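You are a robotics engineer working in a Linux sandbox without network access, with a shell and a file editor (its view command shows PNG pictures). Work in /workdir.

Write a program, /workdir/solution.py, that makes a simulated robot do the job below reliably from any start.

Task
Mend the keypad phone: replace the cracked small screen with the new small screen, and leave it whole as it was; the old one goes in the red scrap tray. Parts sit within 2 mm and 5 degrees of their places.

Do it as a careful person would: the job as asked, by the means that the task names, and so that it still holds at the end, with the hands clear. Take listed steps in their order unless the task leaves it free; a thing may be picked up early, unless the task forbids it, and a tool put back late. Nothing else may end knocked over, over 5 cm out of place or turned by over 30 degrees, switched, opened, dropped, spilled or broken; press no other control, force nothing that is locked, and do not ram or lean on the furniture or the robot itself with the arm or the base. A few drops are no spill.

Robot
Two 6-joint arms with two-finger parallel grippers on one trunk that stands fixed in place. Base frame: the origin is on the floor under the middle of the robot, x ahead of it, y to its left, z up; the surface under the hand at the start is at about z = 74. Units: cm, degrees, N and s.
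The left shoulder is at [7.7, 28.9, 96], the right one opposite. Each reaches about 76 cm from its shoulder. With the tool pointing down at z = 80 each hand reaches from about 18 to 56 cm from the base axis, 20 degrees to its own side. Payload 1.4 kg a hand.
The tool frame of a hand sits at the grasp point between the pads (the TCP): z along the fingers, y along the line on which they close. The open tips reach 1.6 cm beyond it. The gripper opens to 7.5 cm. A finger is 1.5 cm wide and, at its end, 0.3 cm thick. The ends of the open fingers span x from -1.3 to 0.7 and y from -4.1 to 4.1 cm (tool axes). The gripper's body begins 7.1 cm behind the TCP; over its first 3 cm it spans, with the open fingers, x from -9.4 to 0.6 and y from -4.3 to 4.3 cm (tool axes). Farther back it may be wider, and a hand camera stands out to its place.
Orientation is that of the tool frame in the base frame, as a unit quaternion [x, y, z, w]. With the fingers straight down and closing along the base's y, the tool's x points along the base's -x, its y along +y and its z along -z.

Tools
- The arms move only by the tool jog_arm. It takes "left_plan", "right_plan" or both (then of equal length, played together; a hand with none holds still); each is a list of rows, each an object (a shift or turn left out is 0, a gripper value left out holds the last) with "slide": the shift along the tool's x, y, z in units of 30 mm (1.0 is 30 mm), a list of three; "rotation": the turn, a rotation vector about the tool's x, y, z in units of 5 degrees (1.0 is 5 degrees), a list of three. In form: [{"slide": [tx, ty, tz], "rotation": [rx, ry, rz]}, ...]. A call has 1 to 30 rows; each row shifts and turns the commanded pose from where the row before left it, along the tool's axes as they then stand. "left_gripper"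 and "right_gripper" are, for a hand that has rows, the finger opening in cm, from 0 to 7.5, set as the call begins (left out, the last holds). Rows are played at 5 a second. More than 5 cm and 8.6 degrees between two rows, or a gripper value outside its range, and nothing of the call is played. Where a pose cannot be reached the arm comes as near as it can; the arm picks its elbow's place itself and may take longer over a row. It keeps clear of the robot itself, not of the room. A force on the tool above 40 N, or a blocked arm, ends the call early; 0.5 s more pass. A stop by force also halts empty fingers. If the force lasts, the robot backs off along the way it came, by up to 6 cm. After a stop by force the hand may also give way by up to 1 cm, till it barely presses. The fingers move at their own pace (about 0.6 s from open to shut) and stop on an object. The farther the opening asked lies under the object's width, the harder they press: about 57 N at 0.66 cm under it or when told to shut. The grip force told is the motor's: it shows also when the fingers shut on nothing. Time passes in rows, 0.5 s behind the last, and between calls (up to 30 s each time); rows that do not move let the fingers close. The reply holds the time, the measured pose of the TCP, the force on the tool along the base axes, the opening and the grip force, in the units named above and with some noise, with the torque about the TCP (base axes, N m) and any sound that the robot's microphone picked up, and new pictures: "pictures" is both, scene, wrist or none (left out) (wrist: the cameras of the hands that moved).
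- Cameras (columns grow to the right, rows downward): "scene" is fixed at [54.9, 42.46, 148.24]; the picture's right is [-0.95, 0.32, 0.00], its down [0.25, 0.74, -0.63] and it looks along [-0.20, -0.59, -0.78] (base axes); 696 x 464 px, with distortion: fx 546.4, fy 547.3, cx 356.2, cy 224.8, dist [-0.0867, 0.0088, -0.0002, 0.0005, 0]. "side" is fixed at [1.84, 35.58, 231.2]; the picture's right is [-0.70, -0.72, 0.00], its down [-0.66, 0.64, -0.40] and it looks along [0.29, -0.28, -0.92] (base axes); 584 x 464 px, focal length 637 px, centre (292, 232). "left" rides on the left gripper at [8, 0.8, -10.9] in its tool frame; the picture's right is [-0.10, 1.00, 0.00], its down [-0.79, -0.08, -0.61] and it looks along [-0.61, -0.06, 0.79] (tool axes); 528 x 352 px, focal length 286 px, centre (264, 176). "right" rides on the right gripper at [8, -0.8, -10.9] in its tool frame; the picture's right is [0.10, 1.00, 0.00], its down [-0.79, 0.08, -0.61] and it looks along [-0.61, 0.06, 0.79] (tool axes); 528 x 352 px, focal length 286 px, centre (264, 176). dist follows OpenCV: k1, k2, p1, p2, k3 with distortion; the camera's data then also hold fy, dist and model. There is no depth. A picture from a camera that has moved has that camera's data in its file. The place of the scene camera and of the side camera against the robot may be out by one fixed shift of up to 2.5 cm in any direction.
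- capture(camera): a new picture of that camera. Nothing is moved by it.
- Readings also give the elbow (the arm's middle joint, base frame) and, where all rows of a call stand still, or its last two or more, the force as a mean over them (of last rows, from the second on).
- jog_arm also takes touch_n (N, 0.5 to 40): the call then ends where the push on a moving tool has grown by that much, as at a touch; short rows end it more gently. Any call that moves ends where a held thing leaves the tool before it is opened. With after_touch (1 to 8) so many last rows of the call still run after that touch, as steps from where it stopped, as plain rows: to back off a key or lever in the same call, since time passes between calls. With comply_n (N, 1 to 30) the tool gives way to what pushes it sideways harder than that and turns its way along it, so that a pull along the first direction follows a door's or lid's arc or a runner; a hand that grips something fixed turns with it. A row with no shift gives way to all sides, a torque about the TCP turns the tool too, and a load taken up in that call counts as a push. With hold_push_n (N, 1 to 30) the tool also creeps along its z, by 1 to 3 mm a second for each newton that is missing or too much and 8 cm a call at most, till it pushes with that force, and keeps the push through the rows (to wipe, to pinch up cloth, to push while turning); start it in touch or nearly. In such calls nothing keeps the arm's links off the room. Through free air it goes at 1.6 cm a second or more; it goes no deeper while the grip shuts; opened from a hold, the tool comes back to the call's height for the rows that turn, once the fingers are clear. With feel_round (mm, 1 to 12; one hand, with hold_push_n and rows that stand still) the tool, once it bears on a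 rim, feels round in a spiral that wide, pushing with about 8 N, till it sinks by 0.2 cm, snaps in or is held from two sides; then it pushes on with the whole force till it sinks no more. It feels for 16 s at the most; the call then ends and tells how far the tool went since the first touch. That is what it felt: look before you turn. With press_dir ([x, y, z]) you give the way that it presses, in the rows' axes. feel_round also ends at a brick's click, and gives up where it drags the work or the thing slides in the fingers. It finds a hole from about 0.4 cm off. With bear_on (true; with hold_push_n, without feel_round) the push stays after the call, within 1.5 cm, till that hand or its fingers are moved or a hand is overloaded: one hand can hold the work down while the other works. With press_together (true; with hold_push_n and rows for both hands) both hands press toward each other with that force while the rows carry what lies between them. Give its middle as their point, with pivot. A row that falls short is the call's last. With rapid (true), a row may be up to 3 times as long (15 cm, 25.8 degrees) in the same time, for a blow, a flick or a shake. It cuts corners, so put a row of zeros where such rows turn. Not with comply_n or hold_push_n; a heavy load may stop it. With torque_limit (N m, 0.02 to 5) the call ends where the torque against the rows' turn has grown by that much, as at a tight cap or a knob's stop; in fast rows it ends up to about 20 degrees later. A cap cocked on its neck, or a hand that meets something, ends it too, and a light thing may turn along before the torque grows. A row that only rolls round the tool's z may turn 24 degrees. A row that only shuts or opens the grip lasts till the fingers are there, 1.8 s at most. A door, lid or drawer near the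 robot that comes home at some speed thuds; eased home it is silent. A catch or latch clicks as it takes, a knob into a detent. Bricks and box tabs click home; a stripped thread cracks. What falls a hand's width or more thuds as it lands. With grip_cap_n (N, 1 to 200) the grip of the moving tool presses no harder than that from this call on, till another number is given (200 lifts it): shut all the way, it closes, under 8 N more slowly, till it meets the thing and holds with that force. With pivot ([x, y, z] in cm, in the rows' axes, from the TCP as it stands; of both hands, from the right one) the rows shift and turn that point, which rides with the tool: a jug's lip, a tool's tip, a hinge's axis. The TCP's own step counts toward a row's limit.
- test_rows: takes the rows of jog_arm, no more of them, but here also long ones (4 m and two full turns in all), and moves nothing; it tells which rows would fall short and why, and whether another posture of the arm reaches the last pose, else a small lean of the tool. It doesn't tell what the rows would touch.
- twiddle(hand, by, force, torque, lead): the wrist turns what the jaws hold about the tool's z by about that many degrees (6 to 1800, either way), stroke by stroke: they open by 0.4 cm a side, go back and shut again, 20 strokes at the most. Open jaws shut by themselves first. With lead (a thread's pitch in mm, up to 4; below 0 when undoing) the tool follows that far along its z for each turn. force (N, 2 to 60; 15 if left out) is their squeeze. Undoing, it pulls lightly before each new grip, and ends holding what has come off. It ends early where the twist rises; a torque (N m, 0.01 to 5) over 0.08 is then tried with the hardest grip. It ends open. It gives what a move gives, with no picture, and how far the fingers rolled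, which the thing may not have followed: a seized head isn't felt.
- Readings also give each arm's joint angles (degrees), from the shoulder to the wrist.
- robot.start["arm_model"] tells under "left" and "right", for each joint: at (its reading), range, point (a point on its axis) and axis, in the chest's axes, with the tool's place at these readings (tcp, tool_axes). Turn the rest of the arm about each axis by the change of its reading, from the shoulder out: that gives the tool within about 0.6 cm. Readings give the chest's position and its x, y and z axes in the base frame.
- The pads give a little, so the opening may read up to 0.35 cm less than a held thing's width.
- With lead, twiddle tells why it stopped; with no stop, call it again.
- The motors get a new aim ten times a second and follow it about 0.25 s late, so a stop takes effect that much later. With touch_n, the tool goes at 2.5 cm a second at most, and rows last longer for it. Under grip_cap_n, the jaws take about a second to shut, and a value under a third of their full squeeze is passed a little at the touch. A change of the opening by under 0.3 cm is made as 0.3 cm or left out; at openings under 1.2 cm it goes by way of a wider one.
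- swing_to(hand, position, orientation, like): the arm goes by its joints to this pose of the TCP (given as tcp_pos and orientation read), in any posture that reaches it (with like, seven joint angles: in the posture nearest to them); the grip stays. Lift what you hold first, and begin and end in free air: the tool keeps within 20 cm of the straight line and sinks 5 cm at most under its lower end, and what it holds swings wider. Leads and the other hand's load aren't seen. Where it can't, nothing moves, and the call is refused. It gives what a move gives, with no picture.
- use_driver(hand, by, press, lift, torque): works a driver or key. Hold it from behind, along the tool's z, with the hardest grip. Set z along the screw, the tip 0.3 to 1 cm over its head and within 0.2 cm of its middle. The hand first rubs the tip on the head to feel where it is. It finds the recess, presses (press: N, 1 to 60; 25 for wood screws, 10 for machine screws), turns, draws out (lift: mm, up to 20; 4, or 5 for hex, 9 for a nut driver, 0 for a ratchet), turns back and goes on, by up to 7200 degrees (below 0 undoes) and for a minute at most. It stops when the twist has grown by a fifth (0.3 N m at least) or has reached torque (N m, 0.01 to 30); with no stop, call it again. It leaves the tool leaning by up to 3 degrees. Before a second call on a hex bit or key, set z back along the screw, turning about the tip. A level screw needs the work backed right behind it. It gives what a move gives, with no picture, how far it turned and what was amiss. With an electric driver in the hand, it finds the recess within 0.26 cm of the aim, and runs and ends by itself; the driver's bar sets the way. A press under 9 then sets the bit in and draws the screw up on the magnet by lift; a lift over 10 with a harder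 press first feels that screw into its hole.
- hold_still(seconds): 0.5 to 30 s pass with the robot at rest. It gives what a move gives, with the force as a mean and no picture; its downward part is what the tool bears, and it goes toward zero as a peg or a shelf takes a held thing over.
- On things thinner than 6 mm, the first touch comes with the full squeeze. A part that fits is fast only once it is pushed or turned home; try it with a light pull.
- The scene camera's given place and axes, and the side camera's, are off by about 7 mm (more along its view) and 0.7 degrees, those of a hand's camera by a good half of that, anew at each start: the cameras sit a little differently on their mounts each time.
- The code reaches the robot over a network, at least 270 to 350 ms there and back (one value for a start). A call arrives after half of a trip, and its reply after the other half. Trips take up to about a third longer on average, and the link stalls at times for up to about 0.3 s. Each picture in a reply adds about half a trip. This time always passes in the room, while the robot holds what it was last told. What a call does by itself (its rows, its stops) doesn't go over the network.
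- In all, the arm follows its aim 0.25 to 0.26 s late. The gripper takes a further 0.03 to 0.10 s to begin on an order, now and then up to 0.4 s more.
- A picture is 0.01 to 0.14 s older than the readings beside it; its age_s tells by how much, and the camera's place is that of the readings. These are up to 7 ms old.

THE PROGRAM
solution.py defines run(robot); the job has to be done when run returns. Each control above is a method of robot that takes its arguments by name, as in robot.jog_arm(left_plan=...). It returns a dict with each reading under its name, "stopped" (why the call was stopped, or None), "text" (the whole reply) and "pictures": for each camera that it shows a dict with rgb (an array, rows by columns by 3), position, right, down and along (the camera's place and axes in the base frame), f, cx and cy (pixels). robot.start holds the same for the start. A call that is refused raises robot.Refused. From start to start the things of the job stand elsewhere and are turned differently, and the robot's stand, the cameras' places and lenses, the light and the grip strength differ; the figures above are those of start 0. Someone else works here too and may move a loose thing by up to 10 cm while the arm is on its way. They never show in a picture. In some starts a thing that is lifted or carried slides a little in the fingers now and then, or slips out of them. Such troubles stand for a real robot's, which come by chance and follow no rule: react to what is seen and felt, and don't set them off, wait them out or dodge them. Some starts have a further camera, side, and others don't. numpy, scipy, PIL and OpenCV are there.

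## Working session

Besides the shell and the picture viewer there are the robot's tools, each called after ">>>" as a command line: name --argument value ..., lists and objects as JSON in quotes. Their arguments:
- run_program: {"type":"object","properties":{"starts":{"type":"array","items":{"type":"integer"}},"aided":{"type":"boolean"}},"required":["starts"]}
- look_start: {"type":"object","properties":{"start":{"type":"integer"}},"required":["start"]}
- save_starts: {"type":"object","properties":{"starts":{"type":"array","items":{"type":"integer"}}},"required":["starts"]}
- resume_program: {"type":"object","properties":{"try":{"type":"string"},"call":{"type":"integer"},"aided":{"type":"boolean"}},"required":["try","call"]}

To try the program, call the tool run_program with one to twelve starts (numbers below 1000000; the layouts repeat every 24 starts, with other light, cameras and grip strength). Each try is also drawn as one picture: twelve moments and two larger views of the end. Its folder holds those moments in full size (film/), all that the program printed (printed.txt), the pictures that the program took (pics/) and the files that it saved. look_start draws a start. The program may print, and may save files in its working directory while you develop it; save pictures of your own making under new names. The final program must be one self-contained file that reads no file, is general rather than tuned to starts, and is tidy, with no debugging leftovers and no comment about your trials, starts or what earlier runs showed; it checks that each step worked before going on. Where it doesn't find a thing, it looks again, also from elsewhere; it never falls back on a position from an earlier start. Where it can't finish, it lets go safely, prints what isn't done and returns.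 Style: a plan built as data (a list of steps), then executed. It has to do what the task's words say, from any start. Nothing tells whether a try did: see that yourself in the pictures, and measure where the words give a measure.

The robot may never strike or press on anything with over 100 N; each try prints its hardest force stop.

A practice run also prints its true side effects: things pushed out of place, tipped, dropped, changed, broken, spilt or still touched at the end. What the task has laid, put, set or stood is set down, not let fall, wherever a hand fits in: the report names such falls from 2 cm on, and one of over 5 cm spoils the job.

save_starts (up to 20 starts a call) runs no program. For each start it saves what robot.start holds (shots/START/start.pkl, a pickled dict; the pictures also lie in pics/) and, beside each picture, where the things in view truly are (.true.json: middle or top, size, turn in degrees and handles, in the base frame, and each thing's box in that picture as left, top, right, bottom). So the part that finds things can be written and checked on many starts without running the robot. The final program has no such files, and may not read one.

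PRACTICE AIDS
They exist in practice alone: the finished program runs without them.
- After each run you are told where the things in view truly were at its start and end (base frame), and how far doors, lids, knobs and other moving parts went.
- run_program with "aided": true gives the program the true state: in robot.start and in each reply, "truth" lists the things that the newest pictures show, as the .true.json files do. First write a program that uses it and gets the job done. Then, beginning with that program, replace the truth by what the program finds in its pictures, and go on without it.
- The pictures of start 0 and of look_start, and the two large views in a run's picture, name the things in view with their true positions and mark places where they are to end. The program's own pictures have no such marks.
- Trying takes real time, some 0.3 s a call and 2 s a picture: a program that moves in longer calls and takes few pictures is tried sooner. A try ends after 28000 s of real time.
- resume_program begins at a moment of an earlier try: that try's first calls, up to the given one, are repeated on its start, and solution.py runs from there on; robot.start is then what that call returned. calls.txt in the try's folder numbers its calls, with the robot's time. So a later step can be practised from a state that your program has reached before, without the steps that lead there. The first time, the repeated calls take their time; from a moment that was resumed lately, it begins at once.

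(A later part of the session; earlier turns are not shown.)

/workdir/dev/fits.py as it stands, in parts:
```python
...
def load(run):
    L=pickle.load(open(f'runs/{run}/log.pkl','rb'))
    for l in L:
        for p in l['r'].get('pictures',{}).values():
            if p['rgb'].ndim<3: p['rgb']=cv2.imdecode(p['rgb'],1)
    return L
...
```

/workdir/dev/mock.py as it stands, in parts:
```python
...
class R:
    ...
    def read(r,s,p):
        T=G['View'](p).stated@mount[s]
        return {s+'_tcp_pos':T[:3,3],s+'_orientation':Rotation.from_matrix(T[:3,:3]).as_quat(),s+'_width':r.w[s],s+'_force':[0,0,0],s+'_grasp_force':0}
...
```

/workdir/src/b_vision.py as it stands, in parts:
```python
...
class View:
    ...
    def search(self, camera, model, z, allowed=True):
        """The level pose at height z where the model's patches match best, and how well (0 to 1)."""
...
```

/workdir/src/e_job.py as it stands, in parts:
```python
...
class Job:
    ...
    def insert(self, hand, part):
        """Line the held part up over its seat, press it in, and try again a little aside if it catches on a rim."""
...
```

```bash
cd /workdir && cat > dev/lst.py <<'E'
import sys,glob,json,numpy as np
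for run in sys.argv[1:]:
    print('==',run)
    out=[]
    for f in sorted(glob.glob(f'runs/{run}/pics/*.json')):
        if not f.endswith(('left.json','right.json')): continue
        d=json.load(open(f)); p=np.array(d['position']);a=np.array(d['along'])
        q=p+a*(75-p[2])/a[2]
        out.append('%s(%.0f,%.0f,h%.0f)'%(f.split('/')[-1][:5].replace('_',''),q[0],q[1],p[2]-75))
    print(' '.join(out))
E
python dev/lst.py 035_start231 035_start230 035_start235
```

```text
== 035_start231
000l(46,24,h32) 000r(44,-2,h32) 004l(70,1,h27) 006l(73,7,h20) 009l(72,-0,h26) 011l(66,7,h16) 015r(63,23,h20) 018r(65,23,h20) 021r(65,-2,h27) 023r(61,-2,h18) 027l(74,7,h19) 030l(75,6,h20) 032l(56,2,h24) 035l(70,13,h14) 037l(65,14,h12) 039l(63,13,h10) 043l(66,13,h12) 046l(42,14,h10) 048l(38,14,h8) 054l(44,14,h11) 057l(56,2,h24) 059l(70,13,h14) 062l(66,14,h12) 064l(63,14,h10) 067l(63,14,h10) 069l(63,14,h10) 073l(65,14,h11) 075l(40,7,h9) 078l(37,7,h8) 084l(44,7,h11) 086l(51,-17,h24) 089l(73,14,h14) 091l(68,14,h12) 093l(66,13,h10) 097l(67,14,h11) 099l(41,-0,h9) 102l(38,-0,h8) 107l(44,-0,h11) 111r(43,10,h20) 113r(42,7,h15) 116r(43,0,h12) 118r(39,0,h9) 120r(37,0,h8) 124r(38,0,h9) 126r(56,-6,h11) 128r(55,-7,h10) 130r(52,-8,h8) 136r(56,-6,h11) 140l(66,13,h14) 142l(71,6,h19) 145l(77,3,h25) 147l(74,1,h26) 149l(76,29,h26) 152l(65,34,h15) 154l(62,32,h12) 156l(57,32,h10) 158l(55,33,h9) 162l(57,32,h10) 164l(68,19,h12) 166l(68,14,h11) 168l(67,13,h11) 170l(66,13,h10) 172l(66,13,h10) 175l(66,14,h10) 177l(67,14,h11) 179l(67,14,h11) 181l(66,14,h10) 186l(72,14,h13) 189l(44,7,h12) 191l(40,7,h9) 193l(37,7,h8) 196l(40,7,h9) 199l(64,19,h11) 201l(66,14,h12) 203l(64,13,h11) 205l(64,13,h11) 207l(63,13,h10) 209l(63,14,h10) 211l(63,14,h11) 214l(64,14,h11) 216l(64,14,h11) 218l(64,14,h11) 220l(63,14,h10) 222l(63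,14,h10) 224l(63,14,h11) 226l(64,14,h11) 228l(64,14,h11) 231l(64,14,h11) 233l(64,13,h11) 235l(63,14,h10) 237l(63,14,h10) 242l(70,14,h14) 245l(45,14,h11) 247l(41,14,h9) 249l(38,14,h8) 252l(41,14,h9) 254l(66,19,h12) 257l(67,14,h12) 259l(65,13,h11) 261l(64,13,h11) 263l(64,13,h11) 265l(64,13,h11) 267l(64,14,h11) 269l(64,14,h11) 271l(63,14,h10) 277l(70,13,h13) 280l(71,14,h14) 282l(67,14,h12) 284l(66,14,h11) 289l(69,13,h13) 293r(63,-2,h20) 295r(61,-2,h18) 297r(62,-2,h19) 299r(60,-4,h15)
== 035_start230
000l(49,15,h37) 000r(46,-5,h36) 004l(70,1,h27) 006l(63,-3,h20) 009l(66,2,h27) 011l(56,-2,h16) 015r(63,15,h19) 018r(63,14,h20) 020r(63,14,h20) 022r(63,14,h20) 025r(63,14,h20) 029r(67,-3,h27) 031r(64,-7,h18) 035l(64,-3,h20) 038l(63,-3,h20) 040l(51,5,h25) 043l(62,4,h14) 045l(59,4,h12) 047l(57,4,h11) 051l(60,4,h12) 054l(40,15,h9) 057l(38,15,h8) 063l(44,15,h12) 065l(50,6,h25) 068l(62,4,h14) 070l(59,4,h12) 072l(57,4,h11) 075l(57,4,h11) 079l(58,4,h12) 081l(39,8,h9) 084l(37,8,h8) 090l(42,8,h11) 092l(49,-11,h25) 095l(65,4,h14) 097l(61,4,h12) 099l(60,4,h11) 103l(61,4,h11) 105l(41,1,h10) 108l(38,1,h8) 113l(44,1,h11) 117r(45,10,h19) 119r(43,8,h15) 122r(44,2,h11) 124r(40,1,h9) 126r(38,0,h8) 130r(39,1,h9) 132r(59,-11,h11) 134r(56,-12,h10) 137r(54,-13,h8) 142r(58,-11,h11) 146l(59,3,h14) 148l(60,-4,h20) 151l(57,-15,h17) 153l(64,-7,h26) 155l(67,5,h27) 158l(68,29,h27) 160l(58,28,h15) 162l(55,30,h12) 164l(53,29,h10) 167l(51,29,h9) 170l(52,29,h10) 172l(60,10,h12) 174l(61,4,h12) 177l(60,4,h11) 179l(60,4,h11) 181l(60,4,h11) 183l(60,4,h11) 185l(61,4,h11) 187l(60,4,h11) 189l(60,4,h11) 192l(59,4,h10) 197l(65,4,h14) 199l(43,8,h12) 201l(39,8,h9) 204l(37,9,h8) 206l(37,8,h8) 208l(37,9,h8) 211l(39,9,h9) 213l(57,10,h12) 216l(59,4,h12) 218l(58,4,h11) 220l(57,4,h11) 225l(62,4,h14) 228l(44,15,h12) 230l(40,15,h9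) 232l(38,15,h8) 235l(40,15,h9) 237l(58,10,h12) 240l(60,4,h12) 242l(58,4,h11) 244l(57,4,h10) 249l(62,4,h14) 252l(63,4,h14) 255l(60,4,h12) 257l(60,4,h12) 262l(62,4,h13) 266r(66,-7,h20) 268r(64,-7,h18) 270r(67,-6,h22) 272r(64,-8,h19) 274r(62,-9,h15)
== 035_start235
000l(46,25,h32) 000r(46,-3,h35) 004l(70,1,h27) 006l(67,6,h20) 009l(71,1,h26) 011l(59,6,h14) 015r(60,24,h20) 018r(60,24,h20) 021r(65,-2,h27) 023r(64,4,h18) 027l(68,8,h20) 030l(69,6,h20) 032l(55,3,h24) 035l(65,12,h14) 037l(60,13,h12) 039l(58,13,h10) 043l(61,13,h12) 046l(40,15,h9) 049l(38,15,h8) 055l(44,15,h11) 057l(55,4,h24) 060l(65,13,h14) 062l(60,13,h12) 065l(58,13,h10) 067l(58,13,h10) 071l(60,13,h11) 074l(40,8,h9) 076l(37,8,h8) 082l(44,8,h11) 085l(51,-17,h24) 087l(67,13,h14) 090l(63,13,h12) 092l(61,13,h10) 096l(62,13,h11) 098l(41,-0,h10) 101l(39,0,h8) 106l(45,-0,h11) 110r(44,10,h20) 112r(43,8,h15) 115r(44,2,h12) 117r(40,1,h9) 119r(38,1,h8) 121r(38,0,h8) 125r(39,0,h9) 127r(60,-1,h11) 129r(58,-2,h10) 132r(57,-3,h9) 134r(56,-3,h8) 139r(60,-0,h11) 143l(62,12,h15) 145l(65,5,h19) 148l(71,2,h26) 150l(73,1,h27) 152l(75,29,h26) 154l(59,41,h15) 157l(54,34,h12) 159l(50,36,h10) 161l(48,37,h9) 165l(50,36,h10) 167l(62,18,h12) 169l(62,13,h11) 171l(61,13,h11) 174l(60,13,h10) 179l(66,13,h14) 181l(44,8,h12) 183l(39,8,h9) 186l(37,8,h8) 189l(39,8,h9) 191l(59,19,h12) 194l(60,13,h12) 196l(59,13,h11) 198l(59,13,h11) 200l(59,13,h11) 202l(58,13,h11) 204l(57,13,h10) 210l(63,13,h14) 212l(44,15,h12) 214l(40,15,h9) 216l(38,16,h8) 220l(41,15,h10) 222l(60,19,h12) 224l(62,13,h12) 226l(59,13,h11) 228l(58,13,h10) 234l(64,13,h14) 237l(65,13,h14) 239l(62,13,h12) 241l(61,13,h11) 247l(64,13,h13) 250r(66,4,h20) 252r(64,3,h18) 254r(66,4,h19) 256r(63,2,h15)
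```

```bash
cd /workdir && python - <<'E'
import cv2,glob,numpy as np
rows=[]
for run,ks in (('035_start231',(9,11,140)),('035_start230',(9,11,146)),('035_start235',(9,11,143))):
    rows.append(np.hstack([cv2.putText(cv2.imread(f'runs/{run}/pics/{k:03d}_left.png'),f'{run[-3:]} #{k}',(4,16),0,.6,(0,255,255),2) for k in ks]))
cv2.imwrite('pics/a.png',np.vstack(rows))
E
python dev/lst.py 034_start212 034_start220 034_start217 034_start222 | cut -c1-2600; grep -n "new screen" dev/mock_035_start231.txt | head; head -30 dev/mock_035_start231.txt | cut -c1-160
```

```text
== 034_start212
000l(49,7,h32) 000r(51,-17,h32) 003l(70,1,h27) 006l(63,-17,h20) 008l(67,2,h26) 011l(56,11,h16) 015r(65,3,h20) 017r(64,2,h20) 019r(64,-4,h26) 022r(65,-27,h18) 025r(66,-27,h22) 027r(66,-29,h24) 030r(49,-5,h25) 032r(61,-7,h14) 035r(58,-7,h12) 037r(56,-7,h11) 041r(58,-7,h12) 044r(40,-14,h10) 046r(37,-14,h8) 052r(42,-14,h11) 055r(49,-5,h25) 057r(61,-6,h14) 060r(58,-7,h12) 062r(56,-7,h11) 064r(56,-7,h10) 068r(58,-7,h11) 071r(39,-7,h10) 073r(36,-7,h8) 079r(41,-7,h11) 082r(64,-7,h14) 084r(61,-7,h12) 086r(59,-6,h10) 090r(60,-7,h11) 092r(55,-31,h11) 095r(52,-31,h10) 097r(50,-31,h8) 103r(55,-31,h12) 107l(47,-14,h25) 109l(54,18,h13) 111l(49,17,h10) 114l(47,17,h9) 117l(49,17,h10) 120l(40,-0,h10) 122l(37,0,h8) 128l(42,-0,h11) 131r(44,9,h20) 134r(41,5,h15) 136r(42,-1,h11) 139r(43,8,h19) 141r(47,7,h14) 143r(47,2,h12) 146r(43,2,h9) 148r(42,2,h8) 151r(43,2,h9) 154r(59,-12,h11) 156r(60,-7,h11) 158r(59,-6,h11) 160r(59,-6,h11) 162r(59,-6,h10) 168r(64,-6,h13) 170r(42,-7,h12) 172r(38,-7,h9) 174r(36,-7,h8) 178r(38,-7,h9) 180r(57,-12,h12) 182r(58,-7,h12) 185r(56,-7,h11) 187r(56,-7,h11) 189r(57,-6,h11) 191r(57,-6,h11) 193r(57,-7,h11) 195r(56,-7,h10) 201r(61,-7,h14) 203r(43,-14,h11) 205r(39,-14,h9) 207r(37,-14,h8) 211r(39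,-14,h9) 213r(58,-12,h12) 215r(59,-7,h12) 217r(57,-7,h11) 219r(57,-7,h11) 221r(57,-7,h11) 224r(56,-7,h10) 229r(62,-7,h14) 232r(62,-7,h14) 234r(60,-7,h12) 236r(58,-7,h12) 242r(61,-7,h13) 244r(62,-31,h20) 246r(60,-31,h18) 248r(61,-31,h19) 251r(58,-31,h15)
== 034_start220
000l(49,17,h38) 000r(44,-1,h32) 004l(70,1,h27) 006l(64,1,h20) 009l(67,2,h26) 011l(56,2,h15) 014l(59,0,h19) 018r(63,21,h20) 021r(63,23,h20) 024r(73,-1,h26) 026r(66,2,h18) 030l(65,4,h20) 033l(64,1,h20) 035l(51,4,h25) 038l(61,8,h14) 040l(58,9,h12) 042l(57,9,h11) 046l(59,9,h12) 049l(39,15,h10) 052l(37,15,h8) 058l(42,15,h12) 060l(51,5,h25) 063l(62,9,h14) 065l(58,9,h12) 068l(56,9,h11) 070l(56,9,h11) 074l(57,9,h12) 079l(51,-0,h19) 081l(59,-1,h20) 084l(51,4,h24) 086l(59,8,h13) 088l(55,9,h11) 091l(52,9,h9) 094l(55,9,h10) 097l(38,8,h10) 099l(36,8,h8) 105l(41,7,h12) 108l(47,-13,h25) 110l(64,8,h14) 112l(61,9,h12) 115l(59,9,h11) 118l(60,9,h11) 121l(40,0,h10) 123l(37,1,h8) 129l(43,1,h12) 132r(48,13,h19) 135r(44,12,h14) 137r(46,3,h11) 139r(42,2,h9) 141r(39,1,h8) 145r(41,2,h9) 147r(61,-2,h11) 149r(58,-4,h10) 152r(56,-5,h8) 157r(61,-3,h11) 161l(58,7,h15) 163l(60,1,h19) 165l(64,-2,h26) 168l(68,2,h27) 170l(71,27,h27) 172l(58,27,h15) 174l(54,25,h12) 177l(51,27,h10) 179l(49,27,h9) 182l(51,27,h10) 184l(59,14,h11) 186l(61,9,h12) 189l(60,9,h11) 191l(59,9,h11) 193l(60,9,h11) 195l(59,9,h11) 197l(59,9,h11) 199l(59,9,h10) 201l(59,9,h10) 207l(65,8,h14) 209l(42,7,h12) 211l(38,7,h9) 213l(36,8,h8) 216l(36,8,h8) 219l(38,8,h9) 221l(57,14,h12) 223l(58,9,h12) 225l(57,9,h11) 228l(56,9,h11) 233l(61,9,h14) 235l(42,14,h12) 237l(38,15,h9) 239l(36,15,h8) 243l(39,15,h10) 245l(58,14,h12) 247l(59,9,h12) 249l(57,9,h11) 251l(57,9,h11) 253l(57,9,h11) 256l(56,9,h11) 261l(61,8,h14) 264l(62,8,h14) 266l(60,9,h12) 268l(59,9,h12) 274l(61,9,h13) 277r(69,3,h20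) 279r(67,2,h18) 281r(68,2,h19) 284r(65,0,h15)
== 034_start217
000l(47,11,h32) 000r(45,-5,h34) 004l(70,1,h27) 006l(65,-7,h20) 009l(70,1,h27) 011l(57,-5,h15) 014l(72,28,h26) 016l(58,24,h14) 020r(64,15,h19) 023r(64,18,h20) 025r(73,-1,h27) 028r(66,-15,h18) 032l(65,-4,h20) 034l(65,-7,h20) 037l(53,2,h25) 039l(64,2,h14) 042l(60,3,h12) 044l(58,3,h10) 048l(60,3,h12) 051l(40,13,h10) 053l(37,14,h8) 059l(43,13,h11) 062l(52,3,h24) 064l(64,3,h14) 067l(60,3,h12) 069l(57,3,h10) 073l(59,3,h12) 075l(40,5,h10) 078l(37,6,h8) 084l(43,5,h11) 087l(49,-16,h24) 089l(67,3,h14) 092l(62,3,h12) 094l(60,3,h10) 096l(60,3,h10) 100l(62,3,h11) 102l(40,-2,h9) 105l(37,-1,h8) 110l(43,-2,h11) 114r(47,12,h19) 116r(44,11,h14) 119r(43,1,h12) 121r(39,1,h10) 123r(37,0,h8) 127r(39,0,h9) 129r(58,-18,h11) 131r(55,-19,h10) 134r(52,-20,h8) 139r(59,-18,h12) 143l(54,31,h12) 145l(50,29,h10) 147l(48,28,h9) 151l(50,29,h10) 153l(62,9,h12) 155l(62,3,h11) 157l(61,3,h11) 160l(61,3,h11) 162l(60,3,h10) 164l(60,3,h10) 169l(66,3,h13) 172l(44,5,h11) 174l(40,6,h9) 176l(37,6,h8) 178l(37,6,h8) 181l(39,6,h9) 184l(59,9,h12) 186l(60,3,h12) 188l(58,3,h11) 190l(57,3,h10) 196l(63,3,h14) 198l(44,13,h12) 200l(49,4,h20) 202l(49,11,h17) 205l(52,10,h21) 207l(52,-1,h25) 209l(36,17,h15) 211l(33,17,h12) 213l(32,17,h11) 217l(34,17,h13) 219l(37,10,h13) 221l(35,10,h11) 226l(38,10,h15) 229l(42,9,h12) 231l(38,10,h9) 233l(36,10,h8) 236l(39,10,h10) 238l(60,9,h12) 240l(62,3,h13) 243l(59,3,h11) 245l(58,3,h11) 250l(64,3,h14) 253l(64,3,h14) 255l(61,3,h12) 257l(60,3,h12) 263l(63,3,h13) 266r(67,-15,h19) 268r(65,-16,h17) 271r(67,-15,h19) 273r(63,-17,h14)
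== 034_start222
000l(49,25,h37) 000r(44,-2,h32) 004l(70,1,h27) 006l(66,7,h20) 009l(70,1,h26) 011l(60,7,h16) 014l(74,28,h26) 016l(62,41,h14) 020r(60,24,h20) 023r(58,26,h20) 026r(79,2,h26) 028r(72,1,h18) 032l(65,11,h19) 035l(67,6,h20) 037l(54,2,h24) 040l(64,13,h14) 042l(60,14,h12) 044l(58,14,h10) 048l(61,14,h12) 051l(40,14,h10) 053l(38,14,h8) 059l(44,14,h11) 062l(54,2,h24) 064l(64,13,h14) 067l(60,14,h12) 069l(58,14,h10) 071l(58,14,h10) 075l(59,14,h11) 078l(39,6,h9) 080l(37,6,h8) 086l(43,6,h11) 089l(50,-17,h24) 091l(68,13,h14) 094l(68,13,h14) 096l(63,14,h12) 098l(61,14,h10) 102l(62,14,h11) 104l(40,-1,h10) 107l(38,-1,h8) 112l(43,-1,h12) 116r(50,16,h19) 118r(45,14,h14) 121r(44,2,h12) 123r(41,2,h9) 125r(38,2,h8) 129r(40,2,h9) 131r(63,-3,h11) 133r(59,-4,h10) 135r(56,-6,h8) 141r(63,-3,h11) 145l(62,36,h13) 147l(55,37,h10) 149l(53,38,h9) 153l(55,37,h10) 155l(60,19,h11) 157l(62,14,h11) 159l(61,13,h11) 162l(60,14,h10) 167l(66,14,h14) 169l(42,5,h11) 172l(39,6,h9) 174l(36,6,h8) 177l(39,6,h9) 179l(59,19,h12) 182l(61,13,h12) 184l(59,14,h11) 186l(58,14,h10) 191l(63,14,h14) 194l(44,13,h11) 196l(50,4,h19) 198l(46,-2,h17) 201l(44,6,h11) 203l(40,6,h9) 205l(38,7,h8) 208l(41,7,h9) 210l(62,19,h12) 213l(62,13,h12) 215l(59,14,h11) 217l(59,13,h11) 219l(59,13,h11) 221l(59,13,h11) 223l(59,14,h11) 225l(58,14,h10) 231l(64,14,h13) 234l(65,14,h14) 236l(62,14,h12) 238l(60,14,h11) 244l(63,13,h13) 247r(76,4,h19) 249r(71,2,h17) 251r(73,3,h19) 253r(68,-0,h14)
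15:#5 == find new screen left
18:#7 spot left new screen [49.75 14.5  77.5  36.  ]
21:#9 spot left new screen [53.  11.5 74.  -6. ]
23:#9 see new screen 0.58 tip [ -4.87   0.85   5.32   2.2   -2.8  -21.72] at [53.46 12.88 76.33 -1.59  3.78  1.62] 
25:#9 identify new screen True need 0.8
#0 calibrate left 0.96
#0 calibrate right 0.97
#0 == find phone left
#1    TEXT [''] [0, 0, 0]
#2    TEXT [''] [0, 0, 0]
#2 pic /004_left.png
#3 spot left phone [57.   13.75 74.    0.  ]
#4    TEXT [''] [0, 0, 0]
#4 pic /006_left.png
#5 spot left phone [57.   13.75 74.    6.  ]
#5    err [-0.01 -0.17  0.05  1.76  0.97 -0.36  0.78 -0.6   0.04] dz -0.01
#5 see phone 0.87  at [56.5  14.13 74.03 -0.03  0.03  4.12] 
#5   framed 0.95
#5 identify phone True need 0.8
#5 == find new screen left
#6    TEXT [''] [0, 0, 0]
#6 pic /009_left.png
#7 spot left new screen [49.75 14.5  77.5  36.  ]
#8    TEXT [''] [0, 0, 0]
#8 pic /011_left.png
#9 spot left new screen [53.  11.5 74.  -6. ]
#9    err [ 0.63  0.34  0.14  1.77  0.91 -0.49  0.62 -1.09  0.03] dz -0.48
#9 see new screen 0.58 tip [ -4.87   0.85   5.32   2.2   -2.8  -21.72] at [53.46 12.88 76.33 -1.59  3.78  1.62] 
#9   framed 1.00
#9 identify new screen True need 0.8
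#9 == find phone right
#10    TEXT [''] [0, 0, 0]
#11    TEXT [''] [0, 0, 0]
#11 pic 015_right.png
#12 spot right phone [55.5  12.75 74.    0.  ]
```

View /workdir/pics/a.png

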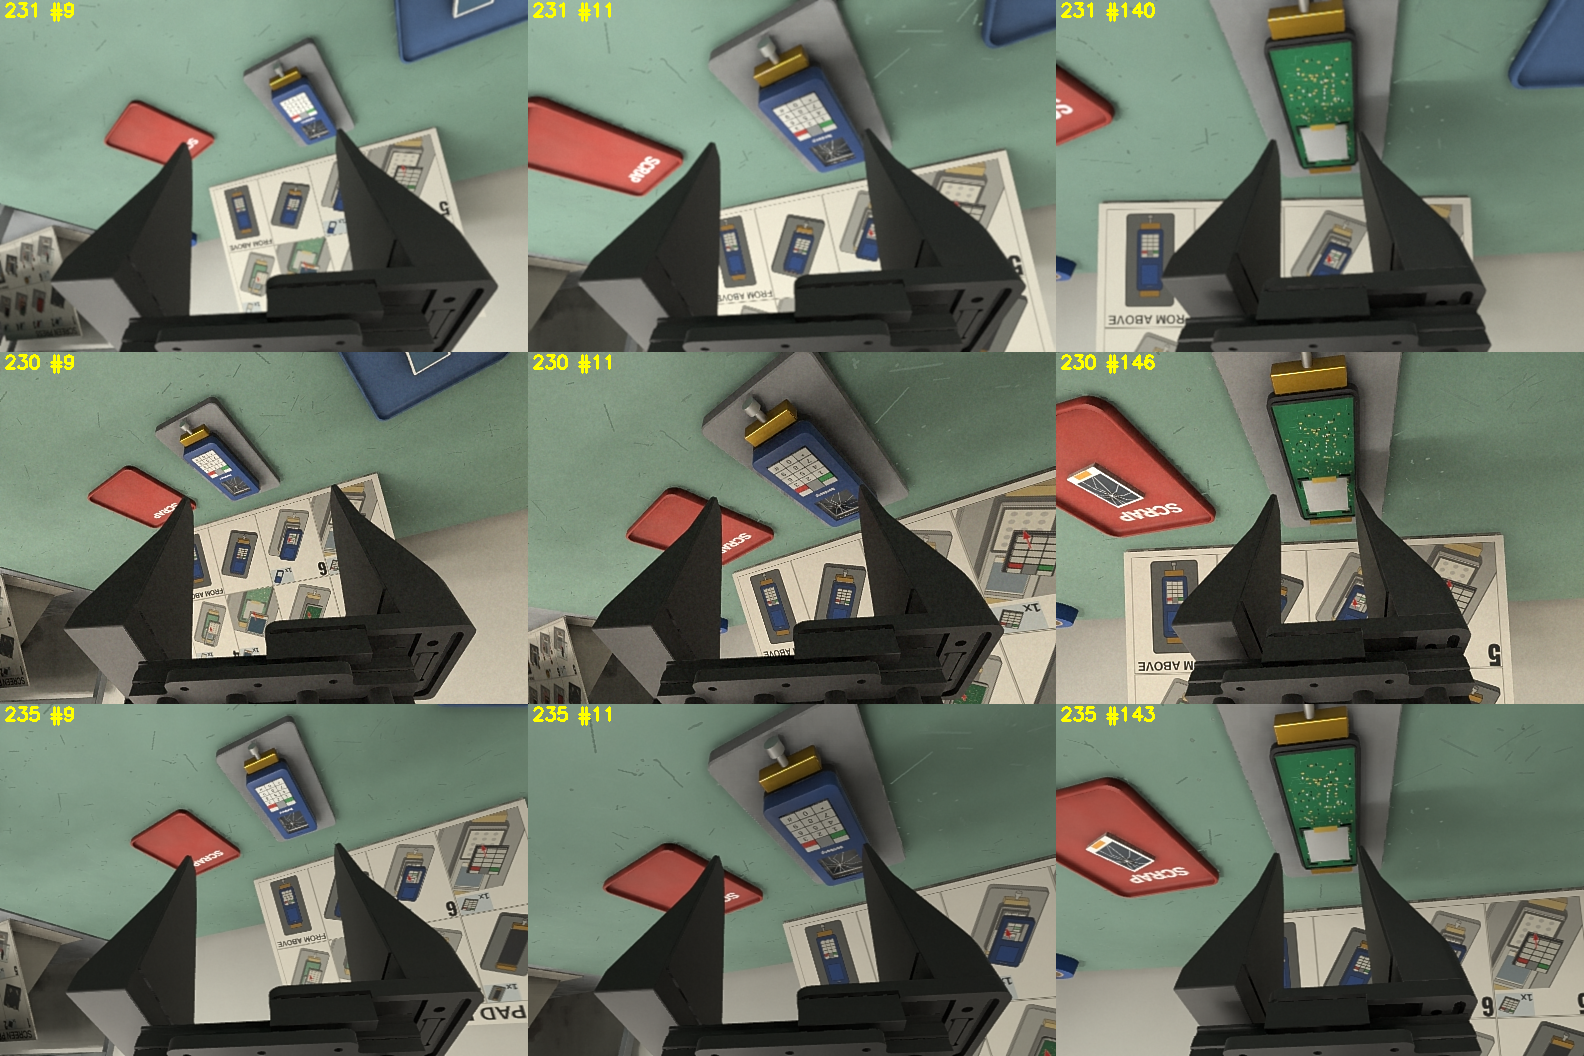

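```bash
cd /workdir && cat dev/spy.py; echo; cat mk.sh; cat dev/ed.py; ls runs/*/trace.txt | sed 's/_start.*//' | sort | uniq -c | tail -15; python - <<'E'
import glob,re,collections
D=collections.defaultdict(list)
for f in sorted(glob.glob('runs/0[23]*/trace.txt')):
    L=open(f).read().split('\n')
    for i,l in enumerate(L):
        m=re.search(r'identify (.*) True',l)
        if m:
            s=[]
            for k in range(i-1,max(i-8,0),-1):
                if 'spot' in L[k]: break
                mm=re.search(r'see '+m[1]+r' (\d\.\d\d)',L[k])
                if mm: s.insert(0,float(mm[1]))
            if s: D[m[1]].append((s[0],s[-1],f.split('/')[1],i))
for k,v in D.items():
    v.sort(); print(k,len(v),v[:9])
E
```

```text
import pickle, sys, traceback, zlib
np.set_printoptions(precision=2, suppress=True, linewidth=200)
LOG, OUT, JOB = [], [], []
def say(*a): OUT.append('#%d ' % len(LOG) + ' '.join(str(x) for x in a))
class Spy:
    def __init__(s, robot): s.r = robot; s.start = robot.start; s.Refused = robot.Refused
    def __getattr__(s, name):
        def f(**kw):
            r = getattr(s.r, name)(**kw)
            LOG.append(dict(call=name, kw=kw, r=r, tag='', st={h.side: dict(errors=h.errors.copy(), mount=h.mount.copy(), command=h.command.copy(), q=h.q.copy(), width=h.width) for h in JOB[0].hands}, fits=[]))
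            extra = [t for t in r['text'].split('\n') if not t.startswith(('left_', 'right_', 'chest', 'clock', 'stops so')) and 'joints allow' not in t]
            if extra and name != 'capture': say('   TEXT', [e[:90] for e in extra], r.get(('left' if 'left_plan' in kw else 'right') + '_force'))
            return r
        return f
def true_of(name):
    key = {'cover': 'blue phone cover', 'carrier': 'steel carrier', 'new screen': 'new small', 'cracked screen': 'cracked', 'keypad': 'keypad', 'phone': 'phone clamp', 'scrap tray': 'red scrap'}[name]
    for t in LOG[-1]['r'].get('truth', []):
        if 'centre' in t and (t['name'] == key or key != 'keypad' and t['name'].startswith(key)): return 'true %s %s %s' % (t['centre'], t['yaw'] + 90, t['tilt'])
    return ''
def wrap(cls, name, before=None, after=None):
    f = getattr(cls, name)
    def g(s, *a, **k):
        if before: before(s, *a, **k)
        r = f(s, *a, **k)
        if after: after(s, r, *a, **k)
        return r
    setattr(cls, name, g)
def nm(a): return [getattr(x, 'name', getattr(x, 'side', x if isinstance(x, str) else '')) for x in a]
for n in ('pick', 'set_down', 'insert', 'find', 'recover', 'snap_shut', 'fit', 'scrap', 'put_aside'):
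    if hasattr(Job, n): wrap(Job, n, before=lambda s, *a, n=n, **k: say('==', n, *nm(a), *[x for x in a if isinstance(x, Exception)]))
SH = [0]
def _ref(v, r, model, T, *a, **k):
    SH[0] = r[2]
    if LOG: LOG[-1]["fits"].append(dict(T=r[0], share=r[2], made=made(model), others=[(made(m), t) for m, t in (a[2] if len(a) > 2 else k.get("others", ()))]))
def made(m):
    for t in JOB[0].things:
        if t.model is m: return [(t.name, (0, 0, 0), True)]
    return [(made(o)[0][0], tuple(at), e) for o, at, e in m.made]
wrap(Model, 'add', before=lambda m, o, at, edges=True: m.__dict__.setdefault('made', []).append((o, at, edges)))
wrap(View, 'refine', after=_ref)
def _see(j, ok, h, v, t, *a, **k):
    txt = 'tip %s' % to_vector(inv(t.place @ t.grip) @ h.tip()) if isinstance(t, Part) else ''
    if isinstance(t, Part) and (t.seated or a[0] is NEAR_SEAT): txt += ' seat %s' % to_vector(inv(j.clamp.place @ t.seat) @ t.place)
    elif t is not j.clamp or a[0] is not JUST_SEEN: txt += ' at %s' % to_vector(t.place)
    for p in j.parts.values():
        if p.seated and t is j.clamp and abs(h.width - p.width - 1.1) < .2: txt += ' tip/%s %s' % (p.name, to_vector(inv(j.clamp.place @ p.seat @ p.grip) @ h.tip())[:3])
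        if p.holder and t is j.clamp: txt += ' %s %s F %s' % (p.name, to_vector(inv(j.clamp.place @ p.seat) @ h.tip() @ p.held), h.reply[h.side + '_force'])
    say('see', t.name, '%.2f' % SH[0], txt, true_of(t.name) if t is not j.clamp else '')
wrap(Job, 'fits', after=_see)
wrap(Job, 'see_held', after=lambda j, r, h, p: say('held', p.name, '%.2f' % SH[0], 'NONE' if r is None else '', to_vector(p.held @ p.grip), 'w', h.width, true_of(p.name)))
wrap(Job, 'spot_in', after=lambda j, r, h, v, t: say('spot', h.side, t.name, None if r is None else to_vector(r)[[0, 1, 2, 5]]))
wrap(Job, 'free_spot', after=lambda j, r, *a: say('free', r[:2, 3]))
wrap(Job, '__init__', before=lambda j, r: JOB.append(j))
wrap(Hand, 'calibrate', after=lambda h, r, v: say('calibrate', h.side, '%.2f' % SH[0]))
wrap(Hand, 'grip', after=lambda h, r, w, **k: w == 0 and say('grip', h.width, h.reply[h.side + '_grasp_force']))
wrap(Trouble, '__init__', before=lambda t, m: say('!!TROUBLE', m))
plain_run = run
def run(robot):
    try:
        plain_run(Spy(robot))
    except Exception:
        say(traceback.format_exc()); print('CRASH', traceback.format_exc()[-200:])
    finally:
        open('trace.txt', 'w').write('\n'.join(OUT) + '\n')
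        for l in LOG:
            for p in l['r'].get('pictures', {}).values(): p['rgb'] = cv2.imencode('.png', p['rgb'])[1]
        pickle.dump(LOG, open('log.pkl', 'wb'))
wrap(Job, 'identify', after=lambda j, r, h, v, t, f: say('identify', t.name, r, 'need', f))
wrap(View, 'frames', after=lambda v, r, p: sys._getframe(2).f_code.co_name == 'identify' and say('  framed %.2f' % r.mean()))

#!/bin/sh
cd /workdir
cat src/a_geom.py src/b_vision.py src/c_hand.py src/d_models.py src/e_job.py > final.py
cat final.py "$@" > solution.py
python -m py_compile solution.py
V,H,M,J='src/b_vision.py','src/c_hand.py','src/d_models.py','src/e_job.py'
def sub(path, a, b):
    s=open(path).read()
    assert s.count(a)==1, (path, a, s.count(a))
    open(path,'w').write(s.replace(a,b))
def between(path,a,b,new):
    s=open(path).read();i=s.index(a);j=s.index(b,i)
    open(path,'w').write(s[:i]+new+s[j:])
      2 runs/010
      2 runs/011
      4 runs/014
      6 runs/015
      8 runs/016
      8 runs/017
      6 runs/018
      8 runs/019
     12 runs/023
      3 runs/025
     12 runs/026
     12 runs/032
     12 runs/033
phone 101 [(0.78, 0.78, '026_start55', 7), (0.8, 0.8, '032_start116', 7), (0.83, 0.83, '026_start56', 7), (0.83, 0.83, '032_start104', 20), (0.85, 0.85, '026_start72', 7), (0.85, 0.85, '033_start203', 7), (0.87, 0.87, '026_start60', 20), (0.87, 0.87, '032_start118', 20), (0.87, 0.87, '032_start144', 7)]
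new screen 52 [(0.56, 0.56, '032_start137', 13), (0.65, 0.65, '032_start150', 13), (0.68, 0.68, '026_start62', 13), (0.87, 0.84, '033_start202', 14), (0.92, 0.92, '033_start209', 26), (0.97, 0.91, '032_start137', 98), (0.97, 0.97, '032_start104', 86), (0.98, 0.98, '032_start110', 26), (0.99, 0.89, '032_start150', 101)]
scrap tray 75 [(0.45, 0.45, '026_start72', 66), (1.0, 1.0, '026_start55', 26), (1.0, 1.0, '026_start55', 177), (1.0, 1.0, '026_start56', 31), (1.0, 1.0, '026_start56', 157), (1.0, 1.0, '026_start57', 36), (1.0, 1.0, '026_start57', 167), (1.0, 1.0, '026_start58', 31), (1.0, 1.0, '026_start58', 171)]
cracked screen 52 [(0.84, 0.92, '026_start58', 82), (0.88, 0.93, '033_start202', 84), (0.89, 0.91, '033_start208', 78), (0.92, 0.88, '032_start105', 88), (0.93, 0.98, '026_start55', 79), (0.94, 0.93, '032_start150', 76), (0.94, 0.93, '032_start189', 78), (0.94, 0.95, '026_start58', 178), (0.94, 0.95, '032_start137', 172)]
cover 1 [(1.0, 1.0, '026_start61', 150)]
carrier 1 [(0.85, 0.85, '032_start189', 125)]
```

```bash
cd /workdir && for r in 032_start137 032_start150 026_start62 033_start202; do echo == $r; sed -n 8,15p runs/$r/trace.txt | cut -c1-170; grep TROUBLE runs/$r/trace.txt; done; echo; sed -n 58,70p runs/026_start72/trace.txt | cut -c1-170; echo; python - <<'E'
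import glob,re,collections
# shares of all loose-part fits and the failed identifications
D=collections.defaultdict(list)
for f in sorted(glob.glob('runs/0[23]*/trace.txt')):
    L=open(f).read().split('\n')
    for i,l in enumerate(L):
        m=re.search(r'see (new screen|cracked screen|carrier|cover|scrap tray|phone) (\d\.\d\d)',l)
        if m: D[m[1]].append((float(m[2]),f.split('/')[1],i))
for k,v in D.items():
    v.sort(); print(k,len(v),[x for x in v if .4<x[0]<.75][:25], sum(.55<x[0]<.75 for x in v))
E
grep -h "TROUBLE" runs/0[23]*/trace.txt | sed 's/^#[0-9]* //' | cut -c1-70 | sort | uniq -c; grep -l "does not sit right" runs/0[23]*/trace.txt
```

```text
== 032_start137
#5 identify phone True need 0.8
#5 == find new screen left
#7 spot left new screen [45.5   9.25 77.5  36.  ]
#9 spot left new screen [47.75  5.25 74.   -6.  ]
#9 see new screen 0.56 tip [ -3.94   1.55   5.66   3.    -2.17 -28.12] at [48.38  6.74 76.37 -2.27  3.21 -0.21] 
#9   framed 1.00
#9 identify new screen True need 0.8
#9 == find phone right
#111 !!TROUBLE the new screen is not where it was
== 032_start150
#5 identify phone True need 0.8
#5 == find new screen left
#7 spot left new screen [45.5 14.  77.5 36. ]
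#9 spot left new screen [48. 11. 74. -6.]
#9 see new screen 0.65 tip [ -4.4    0.69   5.66   2.59  -2.31 -22.81] at [48.7  12.42 76.51 -1.75  3.13  0.31] 
#9   framed 1.00
#9 identify new screen True need 0.8
#9 == find phone right
#120 !!TROUBLE the new screen is not where it was
#191 !!TROUBLE the phone is not where it was
== 026_start62
#5 identify phone True need 0.85
#5 == find new screen left
#7 spot left new screen [45.5   5.75 77.5  36.  ]
#9 spot left new screen [47.75  1.75 74.   -6.  ]
#9 see new screen 0.68 tip [ -4.17   1.67   5.9    2.83  -1.67 -30.85] at [48.54  3.09 76.16 -2.    2.71 -1.34] 
#9   framed 1.00
#9 identify new screen True need 0.85
#9 == find phone right
#115 !!TROUBLE the new screen is not where it was
== 033_start202
#5 identify phone True need 0.8
#5 == find new screen left
#7 spot left new screen [ 55.5  24.   74.  -24. ]
#9 spot left new screen [ 54.   24.5  75.2 -24. ]
#9 see new screen 0.87 tip [-0.05 -0.6   5.38 -0.93 -1.17 14.25] at [ 53.98  24.51  75.3    1.01   1.1  -21.61] 
#9   framed 1.00
#9 see new screen 0.84 tip [-0.08 -0.73  5.52 -0.02 -0.36 14.64] at [ 54.07  24.51  75.31   0.     0.   -21.85] 
#9 identify new screen True need 0.8

#68 see phone 0.89  tip/cracked screen [0.03 0.01 0.14] 
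#70 see phone 0.92  tip/cracked screen [ 0.   -0.01  0.08] 
#71 grip 3.08 31.2
#73 held cracked screen 0.87  [-0.02 -0.   -0.08  0.22 -0.01 -0.  ] w 3.08 
#75 held cracked screen 0.87  [-0.02  0.   -0.09  0.2  -0.06  0.01] w 3.08 
#75 see scrap tray 0.32  at [ 52.34 -26.28  74.     0.02   0.01 -25.1 ] 
#75 spot right scrap tray [ 51.5 -25.5  74.  -24. ]
#75 see scrap tray 0.45  at [ 53.11 -25.65  73.98   0.    -0.01 -24.77] 
#75   framed 0.83
#75 identify scrap tray True need 0.4
#75 == set_down right cracked screen 
#77 held cracked screen 1.00  [-0.01  0.   -0.09  0.2  -0.01  0.02] w 3.08 
#78    TEXT ['stopped in row 9 (right hand): the force on the tool changed by as much as was asked; the '] [-0.3, -0.7, 1.3]

phone 1908 [(0.69, '026_start63', 135), (0.69, '032_start105', 165), (0.69, '032_start150', 148), (0.7, '026_start55', 145), (0.7, '033_start206', 151), (0.71, '023_start31', 124), (0.71, '032_start150', 146), (0.71, '033_start204', 127), (0.72, '023_start41', 84), (0.72, '026_start62', 151), (0.72, '032_start137', 113), (0.72, '033_start201', 156), (0.72, '033_start208', 145), (0.74, '023_start38', 139), (0.74, '023_start40', 128), (0.74, '026_start57', 145), (0.74, '033_start207', 137)] 17
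new screen 505 [(0.47, '033_start209', 15), (0.48, '026_start59', 220), (0.48, '033_start209', 19), (0.55, '033_start211', 13), (0.56, '032_start137', 11), (0.65, '032_start150', 11), (0.68, '026_start62', 11), (0.69, '033_start211', 11), (0.73, '023_start41', 13)] 5
scrap tray 183 [(0.45, '026_start72', 64)] 0
cover 314 [] 0
carrier 291 [(0.46, '023_start33', 129), (0.61, '026_start64', 59), (0.63, '026_start64', 113), (0.63, '026_start64', 114), (0.63, '026_start72', 111), (0.64, '026_start64', 112), (0.65, '026_start64', 133), (0.66, '026_start64', 132), (0.66, '032_start144', 115), (0.67, '023_start41', 88), (0.68, '023_start37', 43), (0.68, '023_start37', 96), (0.68, '026_start61', 57), (0.68, '026_start61', 109), (0.68, '026_start64', 129), (0.68, '026_start64', 131), (0.68, '032_start144', 51), (0.69, '023_start37', 99), (0.69, '033_start200', 123), (0.69, '033_start201', 147), (0.69, '033_start202', 146), (0.7, '023_start37', 97), (0.7, '023_start38', 52), (0.7, '032_start144', 117), (0.7, '033_start208', 136)] 52
cracked screen 289 [] 0
      1 !!TROUBLE the carrier has turned in the fingers
      1 !!TROUBLE the cover does not sit right
      1 !!TROUBLE the cover is not where it was
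      1 !!TROUBLE the left hand was stopped: stopped in row 8 (left hand): the
      8 !!TROUBLE the new screen is not to be seen
      4 !!TROUBLE the new screen is not where it was
      2 !!TROUBLE the phone is not where it was
      1 !!TROUBLE the right hand was stopped: out of reach
      1 !!TROUBLE the right hand was stopped: stopped in row 3 (right hand): t
runs/025_start48/trace.txt
```

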